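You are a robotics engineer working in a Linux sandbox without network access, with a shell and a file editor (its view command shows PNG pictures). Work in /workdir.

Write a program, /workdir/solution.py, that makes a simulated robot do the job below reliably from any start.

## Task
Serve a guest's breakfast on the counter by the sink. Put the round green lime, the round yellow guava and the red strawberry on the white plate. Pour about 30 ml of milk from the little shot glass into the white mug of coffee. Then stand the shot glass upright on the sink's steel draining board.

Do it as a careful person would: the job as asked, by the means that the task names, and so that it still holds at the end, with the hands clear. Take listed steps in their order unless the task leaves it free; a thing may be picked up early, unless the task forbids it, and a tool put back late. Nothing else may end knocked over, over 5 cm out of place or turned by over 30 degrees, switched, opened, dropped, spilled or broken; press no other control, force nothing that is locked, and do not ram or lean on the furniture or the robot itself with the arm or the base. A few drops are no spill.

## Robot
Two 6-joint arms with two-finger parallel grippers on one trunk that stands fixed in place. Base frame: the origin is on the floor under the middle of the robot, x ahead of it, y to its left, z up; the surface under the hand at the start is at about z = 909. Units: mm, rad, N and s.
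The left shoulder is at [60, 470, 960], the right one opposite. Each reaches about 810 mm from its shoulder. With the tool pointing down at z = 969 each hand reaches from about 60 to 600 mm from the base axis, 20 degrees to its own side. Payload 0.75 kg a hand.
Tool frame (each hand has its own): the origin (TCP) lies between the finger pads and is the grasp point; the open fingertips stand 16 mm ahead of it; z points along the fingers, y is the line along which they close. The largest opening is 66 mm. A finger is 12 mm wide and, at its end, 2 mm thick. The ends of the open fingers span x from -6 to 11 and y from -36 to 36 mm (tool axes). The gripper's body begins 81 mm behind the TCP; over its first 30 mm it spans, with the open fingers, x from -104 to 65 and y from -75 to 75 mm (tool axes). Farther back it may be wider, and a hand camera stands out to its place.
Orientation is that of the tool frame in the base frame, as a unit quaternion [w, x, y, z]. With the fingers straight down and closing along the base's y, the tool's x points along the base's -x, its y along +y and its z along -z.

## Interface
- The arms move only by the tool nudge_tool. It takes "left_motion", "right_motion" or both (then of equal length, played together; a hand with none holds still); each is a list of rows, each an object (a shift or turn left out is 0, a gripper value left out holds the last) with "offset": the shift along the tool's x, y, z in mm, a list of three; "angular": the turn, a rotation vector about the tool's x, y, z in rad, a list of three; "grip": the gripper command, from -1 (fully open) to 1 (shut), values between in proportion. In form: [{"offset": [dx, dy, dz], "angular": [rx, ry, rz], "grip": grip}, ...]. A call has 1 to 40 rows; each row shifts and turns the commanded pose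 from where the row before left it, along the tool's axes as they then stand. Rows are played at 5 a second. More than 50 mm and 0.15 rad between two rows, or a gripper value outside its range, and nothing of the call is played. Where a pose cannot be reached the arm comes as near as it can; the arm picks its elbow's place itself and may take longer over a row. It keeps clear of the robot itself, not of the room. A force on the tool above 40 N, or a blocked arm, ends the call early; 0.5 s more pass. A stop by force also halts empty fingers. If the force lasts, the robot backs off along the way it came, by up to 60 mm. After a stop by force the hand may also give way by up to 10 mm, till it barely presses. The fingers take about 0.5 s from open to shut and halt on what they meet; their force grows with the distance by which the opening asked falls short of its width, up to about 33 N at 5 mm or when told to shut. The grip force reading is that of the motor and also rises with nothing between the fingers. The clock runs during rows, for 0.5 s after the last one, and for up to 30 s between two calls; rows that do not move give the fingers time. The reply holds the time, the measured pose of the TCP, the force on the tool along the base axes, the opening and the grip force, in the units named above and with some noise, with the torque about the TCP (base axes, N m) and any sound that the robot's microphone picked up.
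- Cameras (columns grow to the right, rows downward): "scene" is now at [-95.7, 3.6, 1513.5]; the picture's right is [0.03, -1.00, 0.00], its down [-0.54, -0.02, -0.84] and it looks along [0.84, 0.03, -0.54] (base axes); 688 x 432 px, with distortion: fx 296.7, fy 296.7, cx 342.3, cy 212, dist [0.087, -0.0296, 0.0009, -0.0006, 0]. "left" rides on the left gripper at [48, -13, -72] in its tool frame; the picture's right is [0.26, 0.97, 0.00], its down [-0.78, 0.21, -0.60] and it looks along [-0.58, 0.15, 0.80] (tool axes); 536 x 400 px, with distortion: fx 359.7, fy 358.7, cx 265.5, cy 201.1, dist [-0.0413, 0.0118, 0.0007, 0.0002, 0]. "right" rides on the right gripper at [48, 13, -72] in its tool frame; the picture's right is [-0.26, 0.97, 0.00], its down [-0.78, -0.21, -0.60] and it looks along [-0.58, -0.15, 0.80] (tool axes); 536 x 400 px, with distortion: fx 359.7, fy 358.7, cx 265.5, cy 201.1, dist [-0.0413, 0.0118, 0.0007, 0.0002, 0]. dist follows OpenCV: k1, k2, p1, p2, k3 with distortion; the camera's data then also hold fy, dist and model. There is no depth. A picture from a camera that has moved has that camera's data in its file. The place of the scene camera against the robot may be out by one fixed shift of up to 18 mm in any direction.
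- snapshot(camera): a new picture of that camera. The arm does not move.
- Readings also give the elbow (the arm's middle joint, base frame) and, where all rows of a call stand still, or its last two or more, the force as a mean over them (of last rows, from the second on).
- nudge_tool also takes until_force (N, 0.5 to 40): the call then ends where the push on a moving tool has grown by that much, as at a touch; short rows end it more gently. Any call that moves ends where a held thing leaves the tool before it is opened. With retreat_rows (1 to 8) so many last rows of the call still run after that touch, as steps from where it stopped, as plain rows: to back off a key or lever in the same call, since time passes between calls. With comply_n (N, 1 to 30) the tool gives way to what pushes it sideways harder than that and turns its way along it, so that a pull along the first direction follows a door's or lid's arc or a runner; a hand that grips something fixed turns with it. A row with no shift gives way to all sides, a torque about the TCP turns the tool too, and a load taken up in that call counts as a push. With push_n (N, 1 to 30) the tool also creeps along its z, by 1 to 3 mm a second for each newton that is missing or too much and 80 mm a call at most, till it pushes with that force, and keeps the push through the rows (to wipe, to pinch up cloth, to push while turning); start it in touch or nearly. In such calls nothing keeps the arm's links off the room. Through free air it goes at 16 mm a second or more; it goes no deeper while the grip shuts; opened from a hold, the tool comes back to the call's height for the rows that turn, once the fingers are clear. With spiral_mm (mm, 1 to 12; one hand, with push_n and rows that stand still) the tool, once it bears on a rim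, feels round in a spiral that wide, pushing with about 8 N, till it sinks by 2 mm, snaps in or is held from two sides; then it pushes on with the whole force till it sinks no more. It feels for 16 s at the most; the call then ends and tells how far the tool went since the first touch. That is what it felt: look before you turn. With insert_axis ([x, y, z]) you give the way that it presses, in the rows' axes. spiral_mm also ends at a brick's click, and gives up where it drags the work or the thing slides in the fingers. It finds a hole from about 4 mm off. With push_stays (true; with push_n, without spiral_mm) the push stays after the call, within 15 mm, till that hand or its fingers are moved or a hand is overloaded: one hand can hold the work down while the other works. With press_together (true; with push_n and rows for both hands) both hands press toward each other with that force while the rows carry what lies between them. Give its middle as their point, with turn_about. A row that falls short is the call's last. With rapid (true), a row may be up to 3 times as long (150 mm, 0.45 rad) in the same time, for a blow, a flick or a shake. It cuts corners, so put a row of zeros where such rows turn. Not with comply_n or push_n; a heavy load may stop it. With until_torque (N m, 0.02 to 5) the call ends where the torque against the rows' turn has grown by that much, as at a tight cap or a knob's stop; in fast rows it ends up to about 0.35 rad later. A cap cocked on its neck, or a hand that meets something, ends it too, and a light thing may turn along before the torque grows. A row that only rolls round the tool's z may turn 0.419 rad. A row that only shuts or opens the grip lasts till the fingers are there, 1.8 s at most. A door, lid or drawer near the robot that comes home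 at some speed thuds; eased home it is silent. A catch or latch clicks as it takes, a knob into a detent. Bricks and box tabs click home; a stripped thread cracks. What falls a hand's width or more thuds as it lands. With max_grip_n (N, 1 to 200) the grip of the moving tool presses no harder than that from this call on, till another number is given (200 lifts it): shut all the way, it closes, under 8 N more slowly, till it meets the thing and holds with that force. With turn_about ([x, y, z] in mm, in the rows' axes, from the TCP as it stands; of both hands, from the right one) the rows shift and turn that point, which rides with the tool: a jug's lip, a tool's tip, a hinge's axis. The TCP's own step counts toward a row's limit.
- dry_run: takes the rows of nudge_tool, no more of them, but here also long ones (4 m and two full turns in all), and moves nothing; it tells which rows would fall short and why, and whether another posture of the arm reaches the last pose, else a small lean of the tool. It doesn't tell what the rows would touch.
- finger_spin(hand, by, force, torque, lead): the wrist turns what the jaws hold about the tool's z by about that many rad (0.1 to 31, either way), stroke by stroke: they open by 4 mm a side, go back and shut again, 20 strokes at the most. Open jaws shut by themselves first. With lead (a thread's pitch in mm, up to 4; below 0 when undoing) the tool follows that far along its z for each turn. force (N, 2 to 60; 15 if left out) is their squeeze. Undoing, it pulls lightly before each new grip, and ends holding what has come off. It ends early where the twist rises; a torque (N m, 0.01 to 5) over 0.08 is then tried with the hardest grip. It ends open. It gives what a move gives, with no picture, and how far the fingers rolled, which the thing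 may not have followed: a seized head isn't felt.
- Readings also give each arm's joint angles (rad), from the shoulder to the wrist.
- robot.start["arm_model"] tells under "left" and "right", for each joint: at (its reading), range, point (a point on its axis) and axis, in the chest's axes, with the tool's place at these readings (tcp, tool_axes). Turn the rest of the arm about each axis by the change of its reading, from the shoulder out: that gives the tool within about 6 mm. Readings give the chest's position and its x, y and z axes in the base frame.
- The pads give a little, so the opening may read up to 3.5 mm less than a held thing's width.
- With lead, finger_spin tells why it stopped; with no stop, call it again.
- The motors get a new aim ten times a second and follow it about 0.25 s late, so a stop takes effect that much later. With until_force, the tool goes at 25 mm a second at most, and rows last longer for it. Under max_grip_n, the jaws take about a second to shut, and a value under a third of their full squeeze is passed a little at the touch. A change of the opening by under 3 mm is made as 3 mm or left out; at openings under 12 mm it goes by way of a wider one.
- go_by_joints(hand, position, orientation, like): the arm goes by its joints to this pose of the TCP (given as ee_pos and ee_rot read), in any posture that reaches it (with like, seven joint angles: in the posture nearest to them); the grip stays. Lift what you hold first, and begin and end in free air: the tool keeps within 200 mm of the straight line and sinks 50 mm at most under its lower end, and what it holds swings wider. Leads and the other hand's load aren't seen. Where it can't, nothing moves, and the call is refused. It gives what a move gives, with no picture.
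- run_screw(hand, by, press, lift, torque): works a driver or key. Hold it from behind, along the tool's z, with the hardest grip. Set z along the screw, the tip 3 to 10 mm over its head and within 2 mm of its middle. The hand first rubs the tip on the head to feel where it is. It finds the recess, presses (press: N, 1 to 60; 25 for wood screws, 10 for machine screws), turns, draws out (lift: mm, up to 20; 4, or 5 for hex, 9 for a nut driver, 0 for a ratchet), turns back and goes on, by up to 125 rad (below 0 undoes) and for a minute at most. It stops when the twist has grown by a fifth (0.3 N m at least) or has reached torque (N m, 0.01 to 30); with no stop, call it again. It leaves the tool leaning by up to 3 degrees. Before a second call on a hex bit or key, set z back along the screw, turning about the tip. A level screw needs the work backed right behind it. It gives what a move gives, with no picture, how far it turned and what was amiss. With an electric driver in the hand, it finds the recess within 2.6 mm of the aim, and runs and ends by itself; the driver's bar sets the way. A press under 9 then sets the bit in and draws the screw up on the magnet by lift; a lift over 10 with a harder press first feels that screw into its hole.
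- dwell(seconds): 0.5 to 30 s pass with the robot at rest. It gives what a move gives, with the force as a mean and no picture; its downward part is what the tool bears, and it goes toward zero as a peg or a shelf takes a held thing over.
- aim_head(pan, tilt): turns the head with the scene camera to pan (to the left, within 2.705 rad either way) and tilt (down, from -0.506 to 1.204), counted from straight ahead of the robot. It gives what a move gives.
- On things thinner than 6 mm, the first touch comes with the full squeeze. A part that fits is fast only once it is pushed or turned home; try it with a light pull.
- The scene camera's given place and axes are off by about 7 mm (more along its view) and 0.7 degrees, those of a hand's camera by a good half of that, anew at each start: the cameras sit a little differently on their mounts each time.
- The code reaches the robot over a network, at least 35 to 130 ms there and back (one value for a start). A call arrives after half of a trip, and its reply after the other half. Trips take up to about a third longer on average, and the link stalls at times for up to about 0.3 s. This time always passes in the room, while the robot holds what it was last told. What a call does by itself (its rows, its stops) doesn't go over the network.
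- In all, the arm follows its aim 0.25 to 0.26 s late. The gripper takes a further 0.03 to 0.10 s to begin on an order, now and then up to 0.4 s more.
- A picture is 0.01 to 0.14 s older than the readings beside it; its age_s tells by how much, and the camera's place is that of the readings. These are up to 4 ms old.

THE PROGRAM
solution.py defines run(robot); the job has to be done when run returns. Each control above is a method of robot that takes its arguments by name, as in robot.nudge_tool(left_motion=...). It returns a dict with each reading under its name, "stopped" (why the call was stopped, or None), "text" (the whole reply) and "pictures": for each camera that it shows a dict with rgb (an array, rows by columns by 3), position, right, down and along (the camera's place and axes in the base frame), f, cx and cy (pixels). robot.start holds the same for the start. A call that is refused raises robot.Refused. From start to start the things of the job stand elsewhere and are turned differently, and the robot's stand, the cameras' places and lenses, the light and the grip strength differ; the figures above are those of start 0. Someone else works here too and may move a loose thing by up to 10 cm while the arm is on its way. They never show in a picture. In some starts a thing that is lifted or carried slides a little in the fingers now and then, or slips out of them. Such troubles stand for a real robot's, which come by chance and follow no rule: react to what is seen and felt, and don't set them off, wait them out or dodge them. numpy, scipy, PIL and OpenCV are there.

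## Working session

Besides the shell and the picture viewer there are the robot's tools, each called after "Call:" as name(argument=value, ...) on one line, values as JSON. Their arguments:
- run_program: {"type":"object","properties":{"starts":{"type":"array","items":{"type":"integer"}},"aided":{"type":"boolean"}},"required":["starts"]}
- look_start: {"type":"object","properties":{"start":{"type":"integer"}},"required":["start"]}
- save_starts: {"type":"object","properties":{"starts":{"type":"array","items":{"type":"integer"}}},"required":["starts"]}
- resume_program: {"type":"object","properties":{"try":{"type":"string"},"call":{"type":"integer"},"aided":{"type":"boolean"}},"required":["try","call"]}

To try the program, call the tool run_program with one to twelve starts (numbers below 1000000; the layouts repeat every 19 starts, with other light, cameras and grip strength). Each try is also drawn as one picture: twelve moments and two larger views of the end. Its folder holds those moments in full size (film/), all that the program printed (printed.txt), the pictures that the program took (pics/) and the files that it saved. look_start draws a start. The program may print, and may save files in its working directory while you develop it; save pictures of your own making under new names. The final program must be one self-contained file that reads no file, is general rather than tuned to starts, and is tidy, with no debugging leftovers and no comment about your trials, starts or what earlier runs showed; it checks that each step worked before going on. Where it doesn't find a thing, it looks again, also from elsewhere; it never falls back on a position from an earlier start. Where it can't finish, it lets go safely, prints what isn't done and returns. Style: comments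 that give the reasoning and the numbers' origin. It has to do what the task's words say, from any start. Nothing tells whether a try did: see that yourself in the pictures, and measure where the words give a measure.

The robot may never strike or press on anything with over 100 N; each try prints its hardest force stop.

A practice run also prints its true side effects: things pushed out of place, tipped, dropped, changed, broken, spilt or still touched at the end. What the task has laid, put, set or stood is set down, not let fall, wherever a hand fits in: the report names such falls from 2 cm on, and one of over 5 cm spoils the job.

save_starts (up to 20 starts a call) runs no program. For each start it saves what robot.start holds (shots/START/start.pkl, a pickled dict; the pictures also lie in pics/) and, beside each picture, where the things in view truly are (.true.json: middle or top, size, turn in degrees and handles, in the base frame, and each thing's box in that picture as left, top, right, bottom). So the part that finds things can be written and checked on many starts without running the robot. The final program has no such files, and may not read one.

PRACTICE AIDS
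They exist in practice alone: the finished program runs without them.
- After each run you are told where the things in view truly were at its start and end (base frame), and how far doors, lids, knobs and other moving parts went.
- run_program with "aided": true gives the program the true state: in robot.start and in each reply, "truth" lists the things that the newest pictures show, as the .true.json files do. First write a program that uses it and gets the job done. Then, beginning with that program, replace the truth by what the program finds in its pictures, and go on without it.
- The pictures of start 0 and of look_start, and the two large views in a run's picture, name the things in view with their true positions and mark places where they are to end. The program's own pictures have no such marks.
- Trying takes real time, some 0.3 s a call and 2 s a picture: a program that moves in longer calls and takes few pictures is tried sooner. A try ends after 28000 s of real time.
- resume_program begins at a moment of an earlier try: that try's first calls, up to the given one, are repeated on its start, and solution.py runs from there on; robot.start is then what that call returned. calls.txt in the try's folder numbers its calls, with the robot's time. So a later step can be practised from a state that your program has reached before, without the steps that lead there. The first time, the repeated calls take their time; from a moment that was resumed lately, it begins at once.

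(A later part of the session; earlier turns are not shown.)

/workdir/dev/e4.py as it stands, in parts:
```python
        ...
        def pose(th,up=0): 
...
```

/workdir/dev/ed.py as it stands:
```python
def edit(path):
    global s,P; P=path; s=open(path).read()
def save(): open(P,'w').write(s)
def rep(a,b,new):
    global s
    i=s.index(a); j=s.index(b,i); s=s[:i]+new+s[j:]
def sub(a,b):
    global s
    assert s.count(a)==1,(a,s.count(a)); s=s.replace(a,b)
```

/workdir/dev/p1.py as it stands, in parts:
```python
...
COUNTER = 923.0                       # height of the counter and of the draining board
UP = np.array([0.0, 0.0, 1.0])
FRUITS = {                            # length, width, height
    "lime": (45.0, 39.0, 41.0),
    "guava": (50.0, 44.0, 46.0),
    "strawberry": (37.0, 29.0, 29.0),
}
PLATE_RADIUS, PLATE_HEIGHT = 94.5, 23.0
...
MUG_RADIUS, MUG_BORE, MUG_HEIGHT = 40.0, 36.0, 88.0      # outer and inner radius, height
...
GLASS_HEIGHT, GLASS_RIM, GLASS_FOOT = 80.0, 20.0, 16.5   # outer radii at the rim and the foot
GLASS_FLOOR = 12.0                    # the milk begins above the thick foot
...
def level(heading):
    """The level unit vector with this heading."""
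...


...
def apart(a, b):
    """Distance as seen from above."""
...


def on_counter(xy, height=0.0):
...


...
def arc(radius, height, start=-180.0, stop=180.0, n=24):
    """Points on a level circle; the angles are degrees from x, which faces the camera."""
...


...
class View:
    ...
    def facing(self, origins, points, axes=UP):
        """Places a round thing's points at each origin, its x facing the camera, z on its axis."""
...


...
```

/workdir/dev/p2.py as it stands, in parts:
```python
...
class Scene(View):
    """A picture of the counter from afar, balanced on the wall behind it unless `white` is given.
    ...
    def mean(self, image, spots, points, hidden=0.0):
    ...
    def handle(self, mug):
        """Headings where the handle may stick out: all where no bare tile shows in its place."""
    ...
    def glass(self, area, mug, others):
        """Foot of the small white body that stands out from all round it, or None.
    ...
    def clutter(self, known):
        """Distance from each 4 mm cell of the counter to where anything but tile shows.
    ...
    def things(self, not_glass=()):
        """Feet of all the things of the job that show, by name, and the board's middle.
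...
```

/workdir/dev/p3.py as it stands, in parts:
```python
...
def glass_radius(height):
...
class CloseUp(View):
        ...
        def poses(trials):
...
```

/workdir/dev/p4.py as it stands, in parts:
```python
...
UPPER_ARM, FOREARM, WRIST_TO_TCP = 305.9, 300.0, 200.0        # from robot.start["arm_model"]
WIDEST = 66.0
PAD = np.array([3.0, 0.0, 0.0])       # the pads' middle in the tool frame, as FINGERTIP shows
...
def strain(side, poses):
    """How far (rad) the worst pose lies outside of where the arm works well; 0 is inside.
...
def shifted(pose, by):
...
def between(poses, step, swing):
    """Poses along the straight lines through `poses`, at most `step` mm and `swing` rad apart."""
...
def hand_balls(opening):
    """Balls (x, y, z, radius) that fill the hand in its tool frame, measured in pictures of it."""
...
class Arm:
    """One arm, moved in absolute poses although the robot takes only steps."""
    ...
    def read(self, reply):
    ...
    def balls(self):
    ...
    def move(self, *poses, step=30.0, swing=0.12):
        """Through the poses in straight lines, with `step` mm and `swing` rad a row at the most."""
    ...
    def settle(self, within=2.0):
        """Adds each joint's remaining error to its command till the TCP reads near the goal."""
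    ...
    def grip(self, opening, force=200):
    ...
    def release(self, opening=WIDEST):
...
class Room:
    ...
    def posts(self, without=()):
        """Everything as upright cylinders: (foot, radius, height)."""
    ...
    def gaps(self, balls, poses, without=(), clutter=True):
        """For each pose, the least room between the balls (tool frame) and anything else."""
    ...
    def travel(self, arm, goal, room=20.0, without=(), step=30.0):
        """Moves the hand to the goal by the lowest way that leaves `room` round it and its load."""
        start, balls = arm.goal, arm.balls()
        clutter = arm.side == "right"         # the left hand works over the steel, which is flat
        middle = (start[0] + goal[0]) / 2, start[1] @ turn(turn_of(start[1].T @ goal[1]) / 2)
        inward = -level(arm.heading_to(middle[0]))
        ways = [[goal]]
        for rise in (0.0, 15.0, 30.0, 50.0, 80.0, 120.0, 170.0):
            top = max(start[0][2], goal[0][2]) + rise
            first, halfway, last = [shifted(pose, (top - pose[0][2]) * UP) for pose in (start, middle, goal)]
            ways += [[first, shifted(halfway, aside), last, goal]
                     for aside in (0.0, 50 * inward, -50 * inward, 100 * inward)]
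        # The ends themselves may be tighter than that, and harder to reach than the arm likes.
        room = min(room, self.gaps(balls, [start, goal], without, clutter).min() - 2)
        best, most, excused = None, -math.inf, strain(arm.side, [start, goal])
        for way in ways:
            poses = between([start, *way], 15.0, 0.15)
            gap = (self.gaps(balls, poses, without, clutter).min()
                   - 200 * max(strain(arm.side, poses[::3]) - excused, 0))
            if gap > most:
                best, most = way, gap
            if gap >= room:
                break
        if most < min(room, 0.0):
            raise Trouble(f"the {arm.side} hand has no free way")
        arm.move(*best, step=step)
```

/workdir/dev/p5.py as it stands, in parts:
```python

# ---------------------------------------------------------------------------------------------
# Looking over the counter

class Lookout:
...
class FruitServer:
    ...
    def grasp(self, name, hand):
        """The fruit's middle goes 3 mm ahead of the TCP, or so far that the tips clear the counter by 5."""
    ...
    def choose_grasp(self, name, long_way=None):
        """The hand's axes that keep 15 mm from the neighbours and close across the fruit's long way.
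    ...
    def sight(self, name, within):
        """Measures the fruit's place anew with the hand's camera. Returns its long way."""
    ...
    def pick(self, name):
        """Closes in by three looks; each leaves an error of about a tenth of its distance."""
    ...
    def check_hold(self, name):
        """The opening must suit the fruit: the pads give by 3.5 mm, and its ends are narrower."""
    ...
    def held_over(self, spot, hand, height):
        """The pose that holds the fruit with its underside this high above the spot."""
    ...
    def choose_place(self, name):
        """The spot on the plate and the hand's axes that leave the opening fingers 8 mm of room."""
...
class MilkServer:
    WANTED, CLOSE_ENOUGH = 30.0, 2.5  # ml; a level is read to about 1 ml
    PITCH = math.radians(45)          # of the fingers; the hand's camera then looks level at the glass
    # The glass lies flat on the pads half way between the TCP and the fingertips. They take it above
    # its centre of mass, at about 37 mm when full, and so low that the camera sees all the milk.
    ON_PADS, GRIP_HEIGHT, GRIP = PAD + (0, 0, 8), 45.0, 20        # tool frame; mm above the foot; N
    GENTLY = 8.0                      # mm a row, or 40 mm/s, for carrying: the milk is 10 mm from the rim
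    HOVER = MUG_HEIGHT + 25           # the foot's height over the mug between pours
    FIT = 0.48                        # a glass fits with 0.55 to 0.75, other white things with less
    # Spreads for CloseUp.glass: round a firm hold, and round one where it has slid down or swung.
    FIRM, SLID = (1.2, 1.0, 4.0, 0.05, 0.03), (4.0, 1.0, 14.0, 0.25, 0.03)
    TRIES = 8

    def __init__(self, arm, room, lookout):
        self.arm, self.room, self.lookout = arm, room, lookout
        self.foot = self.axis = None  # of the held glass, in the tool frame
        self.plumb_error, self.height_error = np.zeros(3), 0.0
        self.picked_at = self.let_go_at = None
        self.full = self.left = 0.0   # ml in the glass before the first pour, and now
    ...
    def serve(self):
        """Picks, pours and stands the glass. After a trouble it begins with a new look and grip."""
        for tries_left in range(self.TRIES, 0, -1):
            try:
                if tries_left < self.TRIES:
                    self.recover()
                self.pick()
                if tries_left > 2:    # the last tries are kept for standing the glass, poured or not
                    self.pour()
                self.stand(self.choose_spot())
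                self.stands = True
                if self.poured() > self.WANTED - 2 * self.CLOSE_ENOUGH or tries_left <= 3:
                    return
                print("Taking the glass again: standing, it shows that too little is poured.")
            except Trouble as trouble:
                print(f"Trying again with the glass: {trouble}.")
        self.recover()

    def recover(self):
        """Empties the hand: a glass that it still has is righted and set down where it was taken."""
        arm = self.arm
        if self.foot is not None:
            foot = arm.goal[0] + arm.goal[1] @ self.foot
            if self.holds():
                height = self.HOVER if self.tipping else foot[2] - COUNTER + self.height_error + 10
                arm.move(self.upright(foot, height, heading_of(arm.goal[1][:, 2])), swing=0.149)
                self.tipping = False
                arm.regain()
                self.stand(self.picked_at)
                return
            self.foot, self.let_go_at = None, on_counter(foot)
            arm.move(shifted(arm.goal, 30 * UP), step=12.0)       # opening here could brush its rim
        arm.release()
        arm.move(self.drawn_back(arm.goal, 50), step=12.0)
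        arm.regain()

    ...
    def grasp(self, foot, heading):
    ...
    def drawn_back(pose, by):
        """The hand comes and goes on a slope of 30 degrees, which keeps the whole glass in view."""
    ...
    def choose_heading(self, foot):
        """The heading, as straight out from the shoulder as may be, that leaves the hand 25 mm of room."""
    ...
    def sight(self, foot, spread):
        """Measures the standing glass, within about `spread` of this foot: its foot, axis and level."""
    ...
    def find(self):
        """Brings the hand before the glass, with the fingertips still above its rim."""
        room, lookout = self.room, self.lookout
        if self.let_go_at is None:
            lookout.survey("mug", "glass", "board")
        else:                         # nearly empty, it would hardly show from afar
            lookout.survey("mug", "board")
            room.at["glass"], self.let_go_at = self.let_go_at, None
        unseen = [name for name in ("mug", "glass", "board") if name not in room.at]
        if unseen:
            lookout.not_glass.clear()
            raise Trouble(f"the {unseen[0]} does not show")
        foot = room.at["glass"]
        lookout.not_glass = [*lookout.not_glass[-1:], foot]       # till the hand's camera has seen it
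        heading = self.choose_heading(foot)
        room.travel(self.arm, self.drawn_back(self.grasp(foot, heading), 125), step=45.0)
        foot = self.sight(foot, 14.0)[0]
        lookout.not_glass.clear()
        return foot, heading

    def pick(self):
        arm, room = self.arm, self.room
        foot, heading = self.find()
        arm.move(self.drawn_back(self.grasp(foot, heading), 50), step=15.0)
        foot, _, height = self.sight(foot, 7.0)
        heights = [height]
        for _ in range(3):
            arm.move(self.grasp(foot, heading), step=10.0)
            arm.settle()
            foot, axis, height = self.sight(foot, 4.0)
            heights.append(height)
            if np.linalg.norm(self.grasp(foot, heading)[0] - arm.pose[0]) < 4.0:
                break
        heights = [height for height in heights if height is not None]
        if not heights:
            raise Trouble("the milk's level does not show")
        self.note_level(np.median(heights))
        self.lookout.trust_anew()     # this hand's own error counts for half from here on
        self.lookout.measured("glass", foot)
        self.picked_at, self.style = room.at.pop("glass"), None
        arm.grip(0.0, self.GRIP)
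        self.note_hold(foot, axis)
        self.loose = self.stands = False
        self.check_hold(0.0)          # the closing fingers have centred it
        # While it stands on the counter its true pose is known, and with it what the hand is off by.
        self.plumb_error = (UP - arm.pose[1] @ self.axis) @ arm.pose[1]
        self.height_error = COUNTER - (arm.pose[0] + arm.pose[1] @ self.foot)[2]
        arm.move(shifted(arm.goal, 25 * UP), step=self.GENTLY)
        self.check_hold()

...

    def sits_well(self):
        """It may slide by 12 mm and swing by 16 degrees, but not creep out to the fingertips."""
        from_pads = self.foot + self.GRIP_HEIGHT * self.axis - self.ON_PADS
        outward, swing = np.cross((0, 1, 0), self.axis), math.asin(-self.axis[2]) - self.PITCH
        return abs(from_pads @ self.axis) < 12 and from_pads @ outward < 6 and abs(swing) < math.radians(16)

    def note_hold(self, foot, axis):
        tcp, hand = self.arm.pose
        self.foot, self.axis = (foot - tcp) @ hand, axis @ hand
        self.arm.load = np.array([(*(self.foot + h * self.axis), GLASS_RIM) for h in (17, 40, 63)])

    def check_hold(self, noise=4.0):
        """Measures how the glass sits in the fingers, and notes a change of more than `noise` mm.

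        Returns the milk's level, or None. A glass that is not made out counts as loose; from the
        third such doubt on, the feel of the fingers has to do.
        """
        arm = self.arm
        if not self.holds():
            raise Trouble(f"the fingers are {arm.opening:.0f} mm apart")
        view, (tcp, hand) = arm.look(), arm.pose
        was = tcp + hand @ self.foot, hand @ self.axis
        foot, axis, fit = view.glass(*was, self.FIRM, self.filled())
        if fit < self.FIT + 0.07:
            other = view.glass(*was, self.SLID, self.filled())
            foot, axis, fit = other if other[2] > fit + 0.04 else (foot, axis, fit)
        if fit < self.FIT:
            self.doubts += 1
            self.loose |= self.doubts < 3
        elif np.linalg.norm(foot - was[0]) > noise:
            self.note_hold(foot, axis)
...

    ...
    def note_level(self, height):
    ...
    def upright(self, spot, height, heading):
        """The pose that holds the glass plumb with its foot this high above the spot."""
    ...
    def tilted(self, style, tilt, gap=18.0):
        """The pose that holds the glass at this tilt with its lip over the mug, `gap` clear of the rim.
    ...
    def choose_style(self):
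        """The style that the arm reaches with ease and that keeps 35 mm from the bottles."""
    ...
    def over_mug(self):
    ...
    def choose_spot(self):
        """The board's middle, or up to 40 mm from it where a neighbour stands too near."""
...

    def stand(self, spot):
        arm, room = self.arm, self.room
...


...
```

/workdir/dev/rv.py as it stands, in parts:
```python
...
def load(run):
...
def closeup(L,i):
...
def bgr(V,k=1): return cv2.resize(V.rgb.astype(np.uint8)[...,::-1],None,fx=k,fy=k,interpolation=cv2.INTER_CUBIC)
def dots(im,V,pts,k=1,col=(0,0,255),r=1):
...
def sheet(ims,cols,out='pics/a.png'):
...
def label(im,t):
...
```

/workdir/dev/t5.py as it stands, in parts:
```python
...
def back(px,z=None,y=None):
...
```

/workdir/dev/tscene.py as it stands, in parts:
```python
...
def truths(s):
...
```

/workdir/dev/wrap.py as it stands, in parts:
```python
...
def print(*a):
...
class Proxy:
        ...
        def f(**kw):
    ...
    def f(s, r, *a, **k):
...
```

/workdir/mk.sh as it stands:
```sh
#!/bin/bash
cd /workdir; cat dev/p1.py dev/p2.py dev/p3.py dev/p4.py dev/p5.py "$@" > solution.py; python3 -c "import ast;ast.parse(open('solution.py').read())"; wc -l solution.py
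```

View /workdir/pics/a.png

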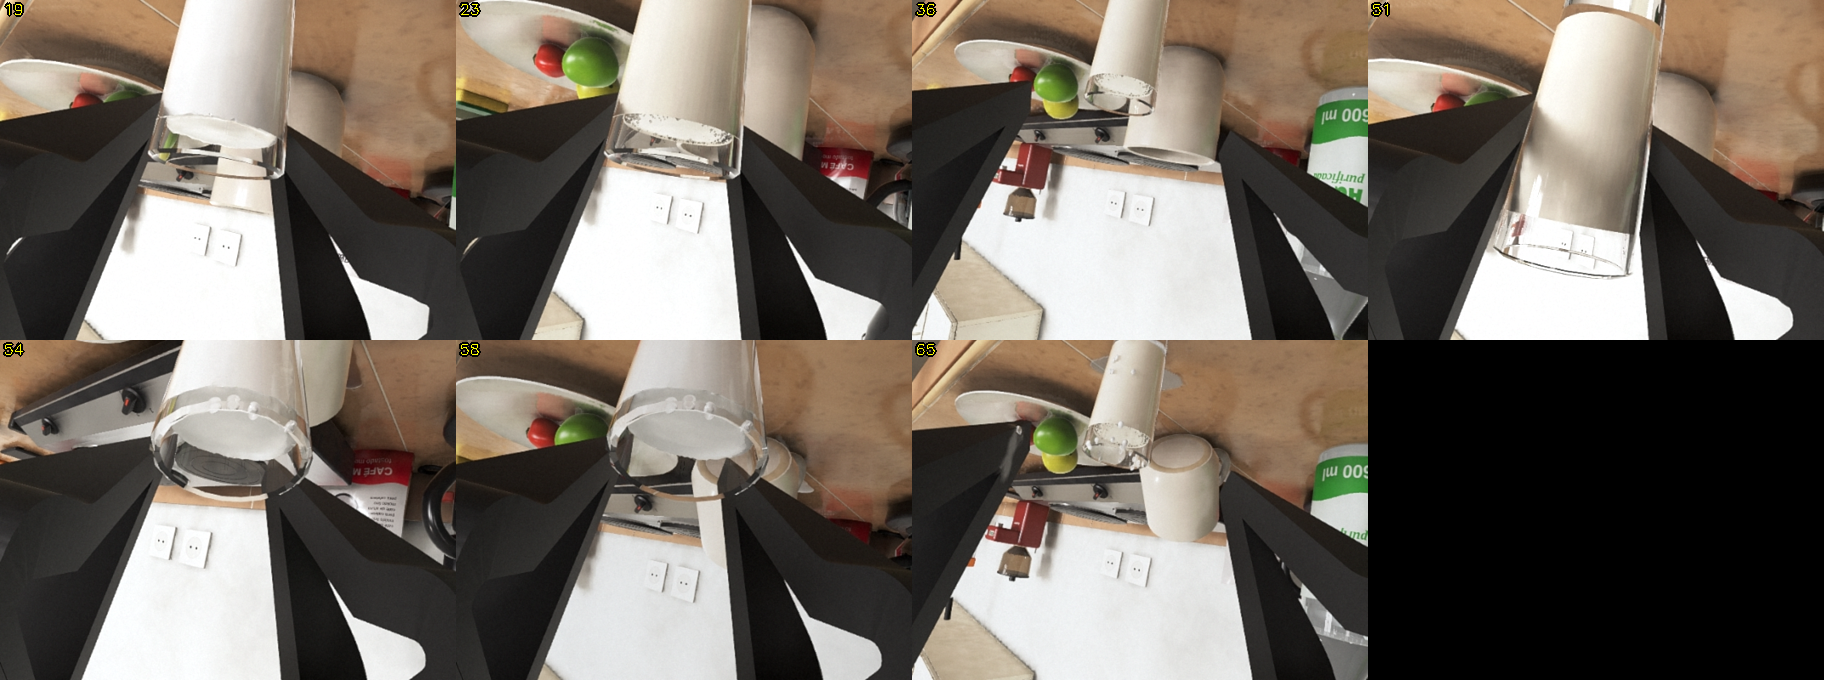

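```bash
cd /workdir && cat dev/tplan.py; cat > dev/tslid.py <<'E'
exec(open('dev/rv.py').read()); np.set_printoptions(linewidth=200,suppress=True,precision=1)
import itertools
CASES=[('25.44',79,(81,85)),('30.44',16,(18,22)),('30.44',48,(53,57)),('29.37',11,(13,17)),('26.36',27,(38,42)),('25.36',102,(113,123)),('25.42',None,None)]
def hold(foot,ax):
    p=np.array([3,0,8.]); return 'h%.0f o%+.0f c%.0f'%((p-foot)@ax,(foot-p)@np.cross((0,1,0),ax),math.degrees(math.acos(-ax[2])))
ims=[]
for run,i0,calls in CASES:
    if i0 is None: continue
    L,F=load(run); f=[f for f in F if f['call']==i0][0]; foot,ax=(f['result'][0]-f['tcp'])@f['hand'],f['result'][1]@f['hand']
    dz=L[i0]['truth']['glass'][2]-f['tcp'][2]
    for i in calls:
        V=closeup(L,i); T=L[i]['truth']; out=f"{run}:{i+1} true slid {dz-(T['glass'][2]-V.tcp[2]):.0f} tilt {T['tilt']} was {hold(foot,ax)}"
        filled=22. if run[-2:]=='36' else 50.
        R=[V.glass(V.tcp+V.hand@(foot-down*ax),V.hand@ax,sp,filled) for down,sp in eval(sys.argv[1])]
        for r in R: out+=' | %s tilt %.0f fit %.2f'%(hold((r[0]-V.tcp)@V.hand,r[1]@V.hand),math.degrees(math.acos(r[1][2])),r[2])
        print(out); r=max(R,key=lambda r:r[2]); im=bgr(V,.8)
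        for z in (GLASS_FLOOR,GLASS_HEIGHT): dots(im,V,V.facing(r[0][None],arc(glass_radius(z),z,n=40),r[1])[0],.8)
        ims.append(label(im,f'{run}:{i+1}'))
sheet(ims,4)
E
python3 dev/tslid.py "[(0,(1.2,1,4,.05,.03)),(0,(4,1,14,.25,.03)),(12,(4,1,8,.2,.03)),(28,(4,1,8,.2,.03))]"
```

```text
exec(open('dev/tscene.py').read().split("if __name__")[0]); exec(''.join(open(f'dev/p{i}.py').read() for i in (3,4,5)))
class Fake:
    class Refused(Exception): pass
    def __init__(s,d): s.start=d
for s in (map(int,sys.argv[1:]) if len(sys.argv)>1 else range(19)):
    d=pickle.load(open(f'shots/{s}/start.pkl','rb')); R=Fake(d); room=Room(); L,Rt=Arm(R,'left'),Arm(R,'right'); T=truths(s); t0=time.time()
    S=Scene(d['pictures']['scene']); F=S.things(); sh=np.mean([on_counter(T[k])-F[k] for k in F],0); S=Scene(d['pictures']['scene'],sh)
    room.at={k:on_counter(T[k]) for k in F}; room.bottles=[on_counter(T['board'])+o for o in((95,-88,0),(102,-163,0))]; room.handle=[math.radians(T['mug_yaw'])]
    F=S.things(); room.clutter=S.clutter([(F['plate'],PLATE_RADIUS+3,PLATE_HEIGHT)]+[(F[n],FRUITS[n][0]/2+2,FRUITS[n][2]) for n in FRUITS])
    fs=FruitServer(Rt,room,None); out=[]
    for n in FRUITS:
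        h=fs.choose_grasp(n,math.radians(T[n+'_yaw'])); p=fs.grasp(n,h)
        out.append('%s sw%d p%d skew%d gap%d st%.2f'%(n[:2],math.degrees(heading_of(np.cross(h[:,1],UP))-Rt.heading_to(p[0])),math.degrees(math.asin(min(1,-h[2,2]))),math.degrees(math.asin(abs(h[:,1]@level(math.radians(T[n+'_yaw']))))),room.gaps(hand_balls(66),[p],[n])[0],strain('right',[p,shifted(p,h@fs.FAR)])))
    m=MilkServer(L,room,None); g=room.at['glass']; hd=m.choose_heading(g); p=m.grasp(g,hd); ps=[m.drawn_back(p,b) for b in(0,25,50,75,100)]
    out.append('| glass sw%d gap%d st%.2f'%(math.degrees(hd-L.heading_to(g)),room.gaps(hand_balls(66),ps,['glass'],False).min(),strain('left',ps)))
    m.foot,m.axis=(g-p[0])@p[1],UP@p[1]; m.plumb_error=0; m.height_error=0; L.opening=34; L.load=np.array([(*(m.foot+h*m.axis),20) for h in(17,40,63)]); del room.at['glass']
    st=m.choose_style(); hd,se,nod=st; ps=[m.tilted(st,t) for t in np.radians(range(0,81,10))]
    out.append('pour sw%d %d gap%d handmug%d st%.2f'%(math.degrees(hd-L.heading_to(room.at['mug'])),se,room.gaps(L.balls(),ps,['mug'],False).min(),room.gaps(hand_balls(34),ps,[],False).min(),strain('left',ps)))
    b=room.at['board']; hd=m.choose_heading(b); p=m.grasp(b,hd); out.append('board sw%d gap%d st%.2f'%(math.degrees(hd-L.heading_to(b)),room.gaps(hand_balls(66),[p],[],False).min(),strain('left',[p])))
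    print(s,*out[3:],np.degrees(nod), 'handmug by tilt',room.gaps(hand_balls(34),ps,[],False).round())
print([(t,round(milk_kept_at(math.radians(t)),1)) for t in range(10,90,5)],milk_up_to(70),milk_up_to(37.75))
25.44:82 true slid 22 tilt 0 was h45 o-0 c45 | h51 o-0 c46 tilt 1 fit 0.44 | h59 o-3 c49 tilt 5 fit 0.51 | h59 o-3 c49 tilt 4 fit 0.52 | h67 o-3 c48 tilt 3 fit 0.49
25.44:86 true slid 24 tilt 4 was h45 o-0 c45 | h50 o-1 c46 tilt 2 fit 0.43 | h56 o-4 c46 tilt 2 fit 0.47 | h56 o-4 c46 tilt 3 fit 0.47 | h70 o-1 c47 tilt 2 fit 0.51
30.44:19 true slid 26 tilt 2 was h41 o+1 c45 | h45 o-1 c48 tilt 4 fit 0.43 | h60 o-2 c49 tilt 5 fit 0.51 | h60 o-3 c49 tilt 4 fit 0.52 | h68 o-2 c47 tilt 3 fit 0.49
30.44:23 true slid 27 tilt 5 was h41 o+1 c45 | h46 o-0 c48 tilt 1 fit 0.41 | h56 o-3 c46 tilt 3 fit 0.47 | h56 o-3 c46 tilt 2 fit 0.46 | h68 o-2 c42 tilt 7 fit 0.47
30.44:54 true slid 33 tilt 19 was h42 o+0 c45 | h46 o-0 c48 tilt 3 fit 0.33 | h10 o+7 c11 tilt 34 fit 0.47 | h56 o+1 c46 tilt 2 fit 0.35 | h72 o-1 c51 tilt 6 fit 0.37
30.44:58 true slid 34 tilt 19 was h42 o+0 c45 | h47 o-2 c48 tilt 4 fit 0.33 | h63 o-4 c50 tilt 6 fit 0.42 | h63 o-5 c50 tilt 6 fit 0.43 | h63 o-5 c51 tilt 6 fit 0.43
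29.37:14 true slid 16 tilt 12 was h45 o-3 c43 | h49 o-6 c45 tilt 2 fit 0.37 | h61 o-8 c33 tilt 13 fit 0.53 | h61 o-8 c33 tilt 13 fit 0.53 | h61 o-8 c33 tilt 12 fit 0.53
29.37:18 true slid 15 tilt 2 was h45 o-3 c43 | h52 o-4 c42 tilt 8 fit 0.42 | h59 o-8 c30 tilt 4 fit 0.47 | h57 o-3 c44 tilt 10 fit 0.44 | h70 o-4 c32 tilt 2 fit 0.43
26.36:39 true slid -3 tilt 9 was h40 o-4 c42 | h37 o-4 c37 tilt 7 fit 0.45 | h36 o-6 c34 tilt 11 fit 0.49 | h55 o-2 c35 tilt 10 fit 0.47 | h55 o-3 c35 tilt 10 fit 0.47
26.36:43 true slid -1 tilt 8 was h40 o-4 c42 | h50 o-5 c36 tilt 8 fit 0.45 | h50 o-5 c35 tilt 10 fit 0.46 | h55 o-3 c34 tilt 11 fit 0.46 | h59 o-3 c32 tilt 13 fit 0.45
25.36:114 true slid -6 tilt 7 was h39 o-3 c40 | h35 o+0 c34 tilt 10 fit 0.62 | h35 o+0 c34 tilt 10 fit 0.62 | h35 o+0 c34 tilt 10 fit 0.62 | h61 o+1 c26 tilt 19 fit 0.51
25.36:124 true slid -6 tilt 2 was h39 o-3 c40 | h43 o-3 c43 tilt 6 fit 0.49 | h39 o+2 c30 tilt 9 fit 0.58 | h38 o+2 c32 tilt 7 fit 0.60 | h53 o+3 c35 tilt 4 fit 0.54
```

View /workdir/pics/a.png

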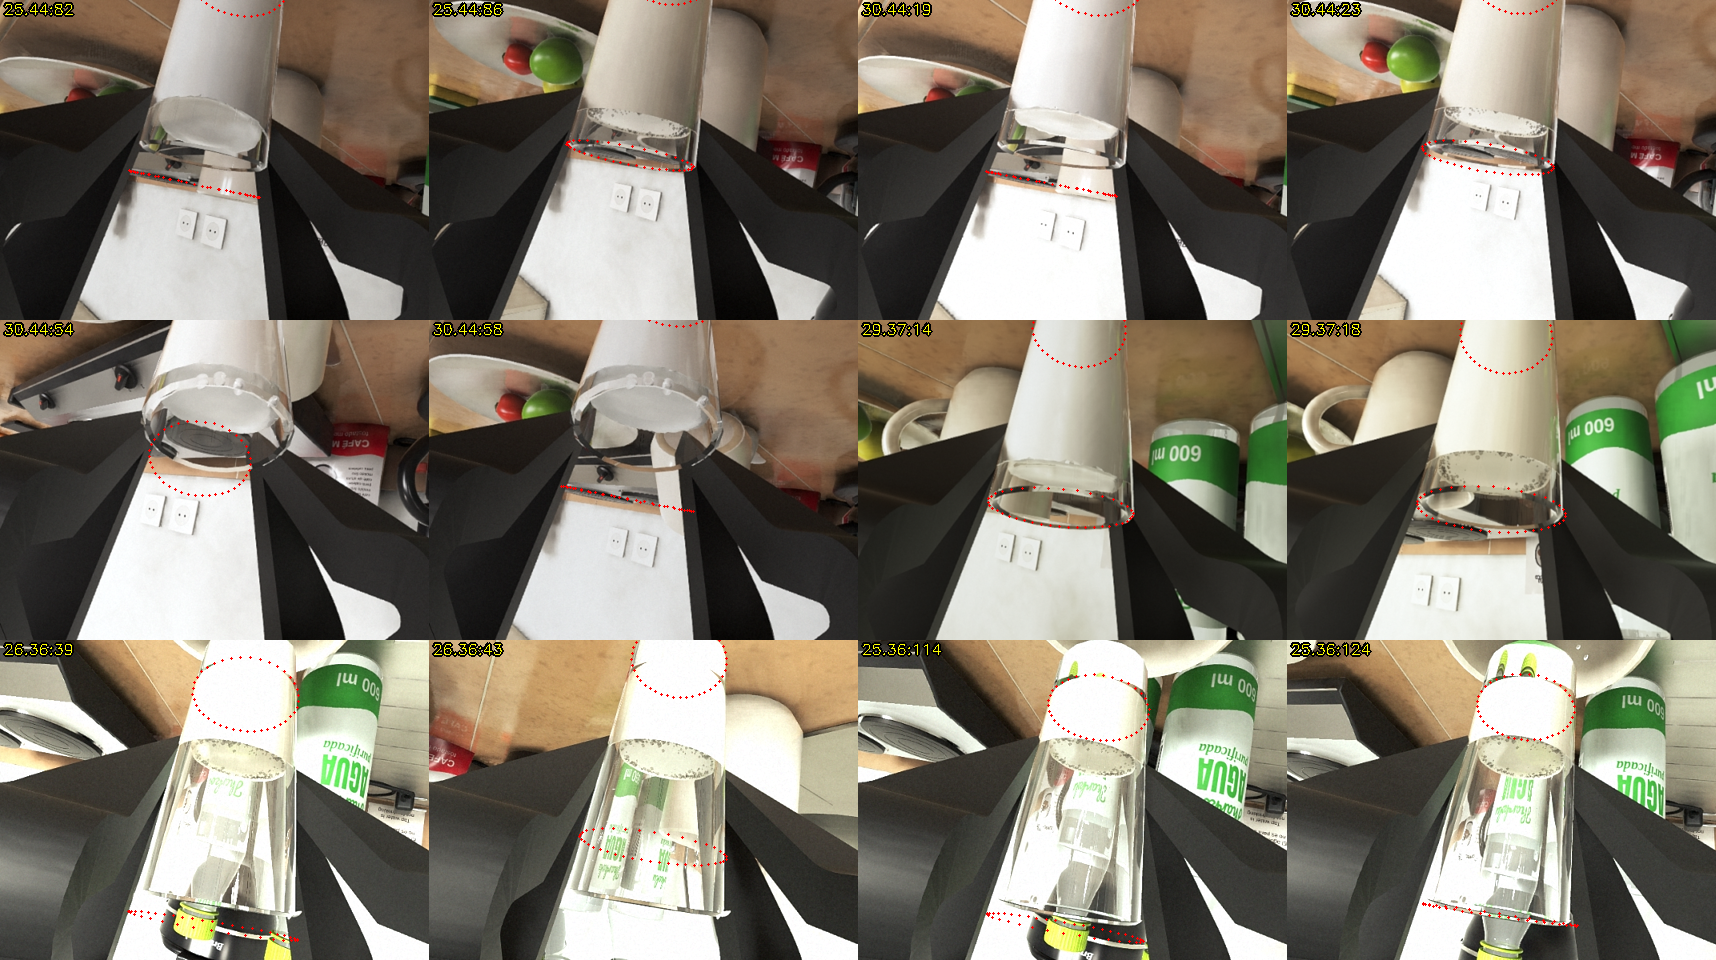

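```bash
cd /workdir && python3 - <<'E'
exec(open('dev/ed.py').read())
edit('dev/p4.py')
rep("            first, halfway, last =","        # The ends themselves",'''            first, halfway, last = [shifted(pose, (top - pose[0][2]) * UP) for pose in (start, middle, goal)]
            ways += [[first, shifted(halfway, aside), last, goal]
                     for aside in (0.0, 50 * inward, -50 * inward, 100 * inward)]
            # At full stretch the hand rises and sinks only if it also turns or comes inward meanwhile.
            ways += [[(first[0] + by, halfway[1]), (last[0] + by, halfway[1]), goal]
                     for by in (0.0, 30 * inward)]
''')
save()
edit('dev/p5.py')
sub("    HOVER = MUG_HEIGHT + 25           # the foot's height over the mug between pours\n",
"""    # The fingers may catch a sliding glass as late as at its rim, 35 mm on; so that much room is kept
    # under its foot, and 7 mm for the arm's sag, over the mug and on the way down to the counter.
    SLIDE = GLASS_HEIGHT - GRIP_HEIGHT + 7
    HOVER = MUG_HEIGHT + SLIDE
""")
sub("(4.0, 1.0, 14.0, 0.25, 0.03)","(3.0, 1.0, 9.0, 0.18, 0.03)")
sub("other = view.glass(*was, self.SLID, self.filled())","other = view.glass(was[0] - 10 * was[1], was[1], self.SLID, self.filled())")
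sub('''        self.arm.load = np.array([(*(self.foot + h * self.axis), GLASS_RIM) for h in (17, 40, 63)])
''','''        self.arm.load = np.array([(*(self.foot + h * self.axis), GLASS_RIM) for h in (-3, 17, 40, 63)])
''')
rep("        foot = self.sight(foot, 14.0)[0]","    def pick(self):\n        arm, room = self.arm, self.room\n        foot, heading",'''        foot, _, height = self.sight(foot, 14.0)
        lookout.not_glass.clear()
        return foot, heading, height

''')
rep("        foot, heading = self.find()","        heights = [height for",'''        foot, heading, from_afar = self.find()
        arm.move(self.drawn_back(self.grasp(foot, heading), 50), step=15.0)
        foot, _, height = self.sight(foot, 7.0)
        heights = [from_afar, height]
        for _ in range(3):
            arm.move(self.grasp(foot, heading), step=10.0)
            arm.settle()
            foot, axis, height = self.sight(foot, 4.0)
            heights.append(height)
            off = self.grasp(foot, heading)[0] - arm.pose[0]
            if math.hypot(off[0], off[1]) < 4.0 and -6.0 < off[2] < 3.0:      # rather high than low
                break
''')
rep("    def stand(self, spot):","\n\n# ------",'''    def set_down(self, spot):
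        """Lowers the glass onto the spot, lets go and draws back. Returns where its foot stands."""
        arm, room = self.arm, self.room
        heading = self.choose_heading(spot)
        # Across first and then straight down, which clears the mug even if it has just been moved.
        for height in (max(self.foot_height(), self.SLIDE), self.SLIDE):
            room.travel(arm, self.upright(spot, height, heading), room=15.0, step=2 * self.GENTLY)
        self.check_hold()
        height = self.SLIDE if self.loose else 12     # a loose glass may hang lower than it seems
        arm.move(self.upright(spot, height, heading), step=self.GENTLY)
        # The force reading drowns in friction, but the soft arm stays behind when the foot touches.
        behind = arm.pose[0][2] - arm.goal[0][2]
        for _ in range(int(height / 3) + 5):
            arm.move(shifted(arm.goal, -3 * UP))
            if arm.pose[0][2] - arm.goal[0][2] > behind + 4:
                break
        foot = on_counter(arm.pose[0] + arm.pose[1] @ self.foot)
        arm.release(arm.opening + 8)  # a little first: the glass settles between the fingers
        self.foot, self.let_go_at, room.at["glass"] = None, foot, foot
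        arm.grip(WIDEST)
        arm.move(self.drawn_back(arm.goal, 80), step=12.0)
        return foot

    def stand(self):
        """Stands the glass on the board, sees it upright there, and reads its level once more."""
        foot = self.set_down(self.choose_spot())
        height = self.sight(foot - self.height_error * UP, 7.0)[2]
        self.stands = True
        if height is not None and not self.unread:
            self.note_level(height)
''')
sub('''                self.stand(self.choose_spot())
                self.stands = True
''','''                self.stand()
''')
sub("self.stand(self.picked_at)","self.set_down(self.picked_at)")
sub("height = self.HOVER if self.tipping else foot[2] - COUNTER + self.height_error + 10","height = self.HOVER if self.tipping else self.foot_height() + 10")
sub("    def sits_well(self):",'''    def foot_height(self):
        return (self.arm.goal[0] + self.arm.goal[1] @ self.foot)[2] - COUNTER + self.height_error

    def sits_well(self):''')
sub("GRIP = PAD + (0, 0, 8), 45.0, 20 ","GRIP = PAD + (0, 0, 8), 45.0, 25 ")
save()
E
cat > dev/tsim.py <<'E'
# planning only: the whole sequence of moves on every layout, with things moved at random
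exec(open('dev/rv.py').read()); rng=np.random.default_rng(int(sys.argv[1])); MOVE=float(sys.argv[2])
class Fake:
    class Refused(Exception): pass
    def __init__(s,d): s.start=d
def fake_move(s,*poses,step=30,swing=.12):
    P=between([s.goal,*poses],15,.15); st=strain(s.side,P); short=max(np.linalg.norm(t-WRIST_TO_TCP*h[:,2]-s.shoulder) for t,h in P)-UPPER_ARM-FOREARM
    if st>.16: OUT.append('%s strain %.2f short %.0f'%(TAG,st,short))
    s.goal=s.pose=poses[-1]
Arm.move=fake_move
for s in range(19):
    d=pickle.load(open(f'shots/{s}/start.pkl','rb')); R=Fake(d); room=Room(); L,Rt=Arm(R,'left'),Arm(R,'right'); T=truths(s); OUT=[]
    S=Scene(d['pictures']['scene']); F=S.things(); sh=np.mean([on_counter(T[k])-F[k] for k in F],0); S=Scene(d['pictures']['scene'],sh); F=S.things()
    room.at={k:on_counter(T[k]) for k in F}; room.bottles=[on_counter(T['board'])+o for o in((95,-88,0),(102,-163,0))]; room.handle=S.handle(F['mug'])
    room.clutter=S.clutter([(F['plate'],PLATE_RADIUS+3,PLATE_HEIGHT)]+[(F[n],FRUITS[n][0]/2+2,FRUITS[n][2]) for n in FRUITS])
    mv=''
    while MOVE:
        k=rng.choice(['mug','glass','plate',*FRUITS]); p=room.at[k]+MOVE*rng.uniform(.5,1)*level(rng.uniform(0,7)); r={'mug':40,'glass':20,'plate':95}.get(k,22); b=on_counter(T['board'])
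        hot=p[0]+r>b[0]+55 and b[1]-800-r<p[1]<b[1]-355+r
        if p[0]-r>b[0]-165 and not hot and p[0]<b[0]+100 and all(apart(p,f)>r+rr+10 for f,rr,h in room.posts([k])): mv=f'{k} {(p-room.at[k])[:2].round()}'; room.at[k]=p; break
    L.goal=L.pose=L.home; Rt.goal=Rt.pose=Rt.home; fs=FruitServer(Rt,room,None)
    for n in FRUITS:
      try:
        TAG=n+' pick'; Rt.opening=66; h=fs.choose_grasp(n); room.travel(Rt,shifted(fs.grasp(n,h),h@fs.FAR)); h=fs.choose_grasp(n,math.radians(T[n+'_yaw'])); room.travel(Rt,shifted(fs.grasp(n,h),h@fs.NEAR),room=8.)
        p=fs.grasp(n,h); Rt.move(p); g=room.gaps(hand_balls(66),[p],[n])[0]
        if g<4: OUT.append('%s gap %.0f'%(n,g))
        half=FRUITS[n][2]/2; Rt.load=np.array([[*((on_counter(room.at.pop(n),half)-p[0])@h),half]]); Rt.opening=FRUITS[n][1]-3
        TAG=n+' place'; Rt.move(shifted(p,fs.CARRY*UP)); spot,h=fs.choose_place(n); room.travel(Rt,fs.held_over(spot,h,fs.CARRY),room=10.); Rt.move(fs.held_over(spot,h,11)); room.at[n]=spot; Rt.load=Rt.load[:0]
        Rt.move(shifted(Rt.goal,-55*h[:,2])); Rt.opening=66; room.travel(Rt,Rt.home,room=30.)
      except Trouble as t: OUT.append(TAG+' TROUBLE'); Rt.goal=Rt.home; Rt.load=Rt.load[:0]
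    try:
        TAG='glass pick'; m=MilkServer(L,room,None); g=room.at['glass']; hd=m.choose_heading(g); p=m.grasp(g,hd); room.travel(L,m.drawn_back(p,125)); L.move(p)
        gp=room.gaps(hand_balls(66),[m.drawn_back(p,b) for b in(0,25,50,75)],['glass'],False).min()
        if gp<10: OUT.append('glass gap %.0f'%gp)
        del room.at['glass']; L.opening=34; m.note_hold(g,UP); L.move(shifted(p,25*UP)); TAG='hover'; m.style=m.choose_style(); room.travel(L,m.over_mug(),room=15.)
        TAG='tip'; ps=[m.tilted(m.style,t) for t in np.radians(range(0,81,5))]; L.move(*ps); gp=room.gaps(L.balls(),ps,['mug'],False).min()
        if gp<15: OUT.append('tip gap %.0f'%gp)
        L.goal=m.over_mug()
        for TAG,spot in(('back',g),('stand',m.choose_spot())):
            L.goal=m.over_mug(); hd=m.choose_heading(spot)
            for h in(m.foot_height(),m.SLIDE): room.travel(L,m.upright(spot,h,hd),room=15.)
            L.move(m.upright(spot,0,hd))
        room.at['glass']=spot; L.load=L.load[:0]; L.opening=66; L.move(m.drawn_back(L.goal,80)); TAG='park'; room.travel(L,L.home,room=30.)
    except Trouble as t: OUT.append(TAG+' TROUBLE')
    if OUT: print(s,mv,OUT)
E
export OMP_NUM_THREADS=1; python3 dev/tsim.py 0 0 > /tmp/o1 & python3 dev/tsim.py 1 100; wait; echo; cat /tmp/o1
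```

```text
10 lime [-10. -49.] ['lime place strain 0.35 short 0']
14 mug [91. -8.] ['glass gap 10']

10  ['lime place strain 0.18 short -2']
17  ['glass gap 9']
```

```bash
cd /workdir && ls && cat mk.sh && wc -l dev/p*.py && cat dev/wrap.py
```

```text
dev
dev_old1
dev_old2
dev_old3
mk.sh
pics
runs
sceneset.pkl
shots
solution.py
start0
tab.py
#!/bin/bash
cd /workdir; cat dev/p1.py dev/p2.py dev/p3.py dev/p4.py dev/p5.py "$@" > solution.py; python3 -c "import ast;ast.parse(open('solution.py').read())"; wc -l solution.py
  181 dev/p1.py
  277 dev/p2.py
  169 dev/p3.py
  272 dev/p4.py
  697 dev/p5.py
 1596 total

# ===== development wrapper =====
import pickle, traceback, time as _time, builtins
LOG = []
TRUTH = {}
NOTES = []
def _truth(o):
    names = {'side plate': 'plate', 'coffee mug': 'mug', 'shot glass': 'glass', 'draining board': 'board'}
    for t in o.get('truth') or []:
        if t['name'] == 'side plate' and 'top' not in t: continue
        if 'centre' not in t and 'top' not in t: continue
        n = names.get(t['name'], t['name']); p = np.array(t.get('centre', t.get('top')), float)
        if n == 'mug': p -= 19 * level(math.radians(t['yaw']))
        if n in ('mug', 'plate', 'glass', *FRUITS) and n in TRUTH and apart(p, TRUTH[n]) > 12 and not any(len(a.load) for a in ARMS if (a.side == 'left') == (n == 'glass') and n not in ('mug', 'plate')):
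            note('MOVED', n, TRUTH[n].round(), p.round())
        TRUTH[n] = p
        if n == 'glass': TRUTH['tilt'] = t.get('tilt')
def note(*a):
    s = ' '.join(str(np.round(x, 1).tolist()).replace(', ', ',') if isinstance(x, (np.ndarray, float)) else str(x) for x in a)
    NOTES.append(f'{len(LOG):3d} {s}')
def print(*a):
    note('PRINT', *a); builtins.print(*a)
class Proxy:
    def __init__(s, r): s._r = r; s.start = r.start; s.Refused = r.Refused; _truth(r.start); s.arms = []
    def __getattr__(s, name):
        def f(**kw):
            o = getattr(s._r, name)(**kw); _truth(o)
            keep = {k: v for k, v in o.items() if k not in ('text',)}
            LOG.append(dict(name=name, kw=kw, out=keep, text=o['text'] if o['stopped'] or 'sound' in o['text'] or 'heard' in o['text'] else '', truth=dict(TRUTH),
                            arms={a.side: dict(asked=a.asked, goal=a.goal, pose=a.pose, shift=a.camera_shift, opening=a.opening, drag=a.drag, white=a.white) for a in ARMS}))
            if LOG[-1]['text']: note('TEXT', o['stopped'], *[l for l in o['text'].split('\n') if 'sound' in l or 'heard' in l])
            return o
        return f
ARMS = []; MILK = []
def _spy(cls, name, after):
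    old = getattr(cls, name)
    def new(self, *a, **k):
        r = old(self, *a, **k); after(self, r, *a, **k); return r
    setattr(cls, name, new)
def _err(n, p): return (p - TRUTH[n])[:2] if n in TRUTH else p[:2]
_spy(Arm, '__init__', lambda s, r, *a: ARMS.append(s))
_spy(MilkServer, '__init__', lambda s, r, *a: MILK.append(s))
_spy(Lookout, 'survey', lambda s, r, *a: note('survey', *[x for n, p in s.room.at.items() for x in (n[:2], _err(n, p).round().astype(int))]))
FITS = []
def _fit(kind):
    def f(s, r, *a, **k):
        FITS.append(dict(kind=kind, call=len(LOG) - 1, args=a, kw=k, result=r, tcp=s.tcp, hand=s.hand, eye=s.eye))
        if kind == 'fruit': note('see', a[0], *(('err', _err(a[0], r[0]), 'size', float(r[2])) if r else ('NONE',)))
        if kind == 'glass': note('glass err', _err('glass', r[0] + 40 * r[1]), float(r[0][2] + 40 - TRUTH['glass'][2]) if 'glass' in TRUTH else '', 'tool', (r[0] - s.tcp) @ s.hand, 'axis', np.degrees(r[1][:2]), 'fit %.2f' % r[2], 'tilt', TRUTH.get('tilt'))
        if kind == 'milk_level': NOTES[-1] += ' level %s' % r
    return f
for _k in ('fruit', 'glass', 'milk_level'): _spy(CloseUp, _k, _fit(_k))
_spy(Arm, 'grip', lambda s, r, *a: note('grip', s.side, '%.0f' % a[0], s.opening, 'tcp', s.pose[0], 'off', s.pose[0] - s.goal[0], 'F', np.round(LOG[-1]['out'][s.side + '_ft_force'])) if a[0] < 66 else 0)
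_spy(FruitServer, 'sag', lambda s, r, n: note('sag', float(r), 'true', float((s.arm.pose[0] + s.arm.pose[1] @ s.arm.load[0, :3])[2] - TRUTH[n][2]) if n in TRUTH else ''))
_spy(MilkServer, 'tip', lambda s, r, t: note('tip', math.degrees(s.style[0]), s.style[1], math.degrees(s.style[2]), 'tilt', math.degrees(t), 'mug err', _err('mug', s.room.at['mug'])))
def _wait(s, r, t):
    m = MILK[0] if MILK else None
    if t == 0.8 and TRUTH:
        s.robot.snapshot(camera='scene'); up = s.pose[1] @ unit(m.axis + m.plumb_error); way = level(heading_of(up))
        mid = s.pose[0] + s.pose[1] @ m.foot + 40 * up; tilt = math.acos(up[2])
        lip = TRUTH['glass'] + 40 * up + GLASS_RIM * (math.cos(tilt) * way - math.sin(tilt) * UP) - on_counter(TRUTH['mug'], MUG_HEIGHT)
        note('LIP along %.1f across %.1f up %.1f' % (lip @ way, lip @ np.cross(UP, way), lip[2]), 'read-true', mid - TRUTH['glass'], 'tilt read', math.degrees(tilt), 'true', TRUTH['tilt'])
_spy(Arm, 'wait', _wait)
_spy(Scene, 'mug', lambda s, r, *a: note('scene mug', 'None' if r is None else _err('mug', r)) if np.isnan(s.white).any() else 0)
_spy(Scene, 'plate', lambda s, r, *a: note('scene plate', 'None' if r is None else _err('plate', r)) if np.isnan(s.white).any() else 0)
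_run = run
def run(robot):
    try: _run(Proxy(robot))
    except Exception: note(traceback.format_exc()); builtins.print(traceback.format_exc()[-600:])
    finally:
        pickle.dump((LOG, FITS), open('log.pkl', 'wb')); open('notes.txt', 'w').write('\n'.join(NOTES) + '\n')
```

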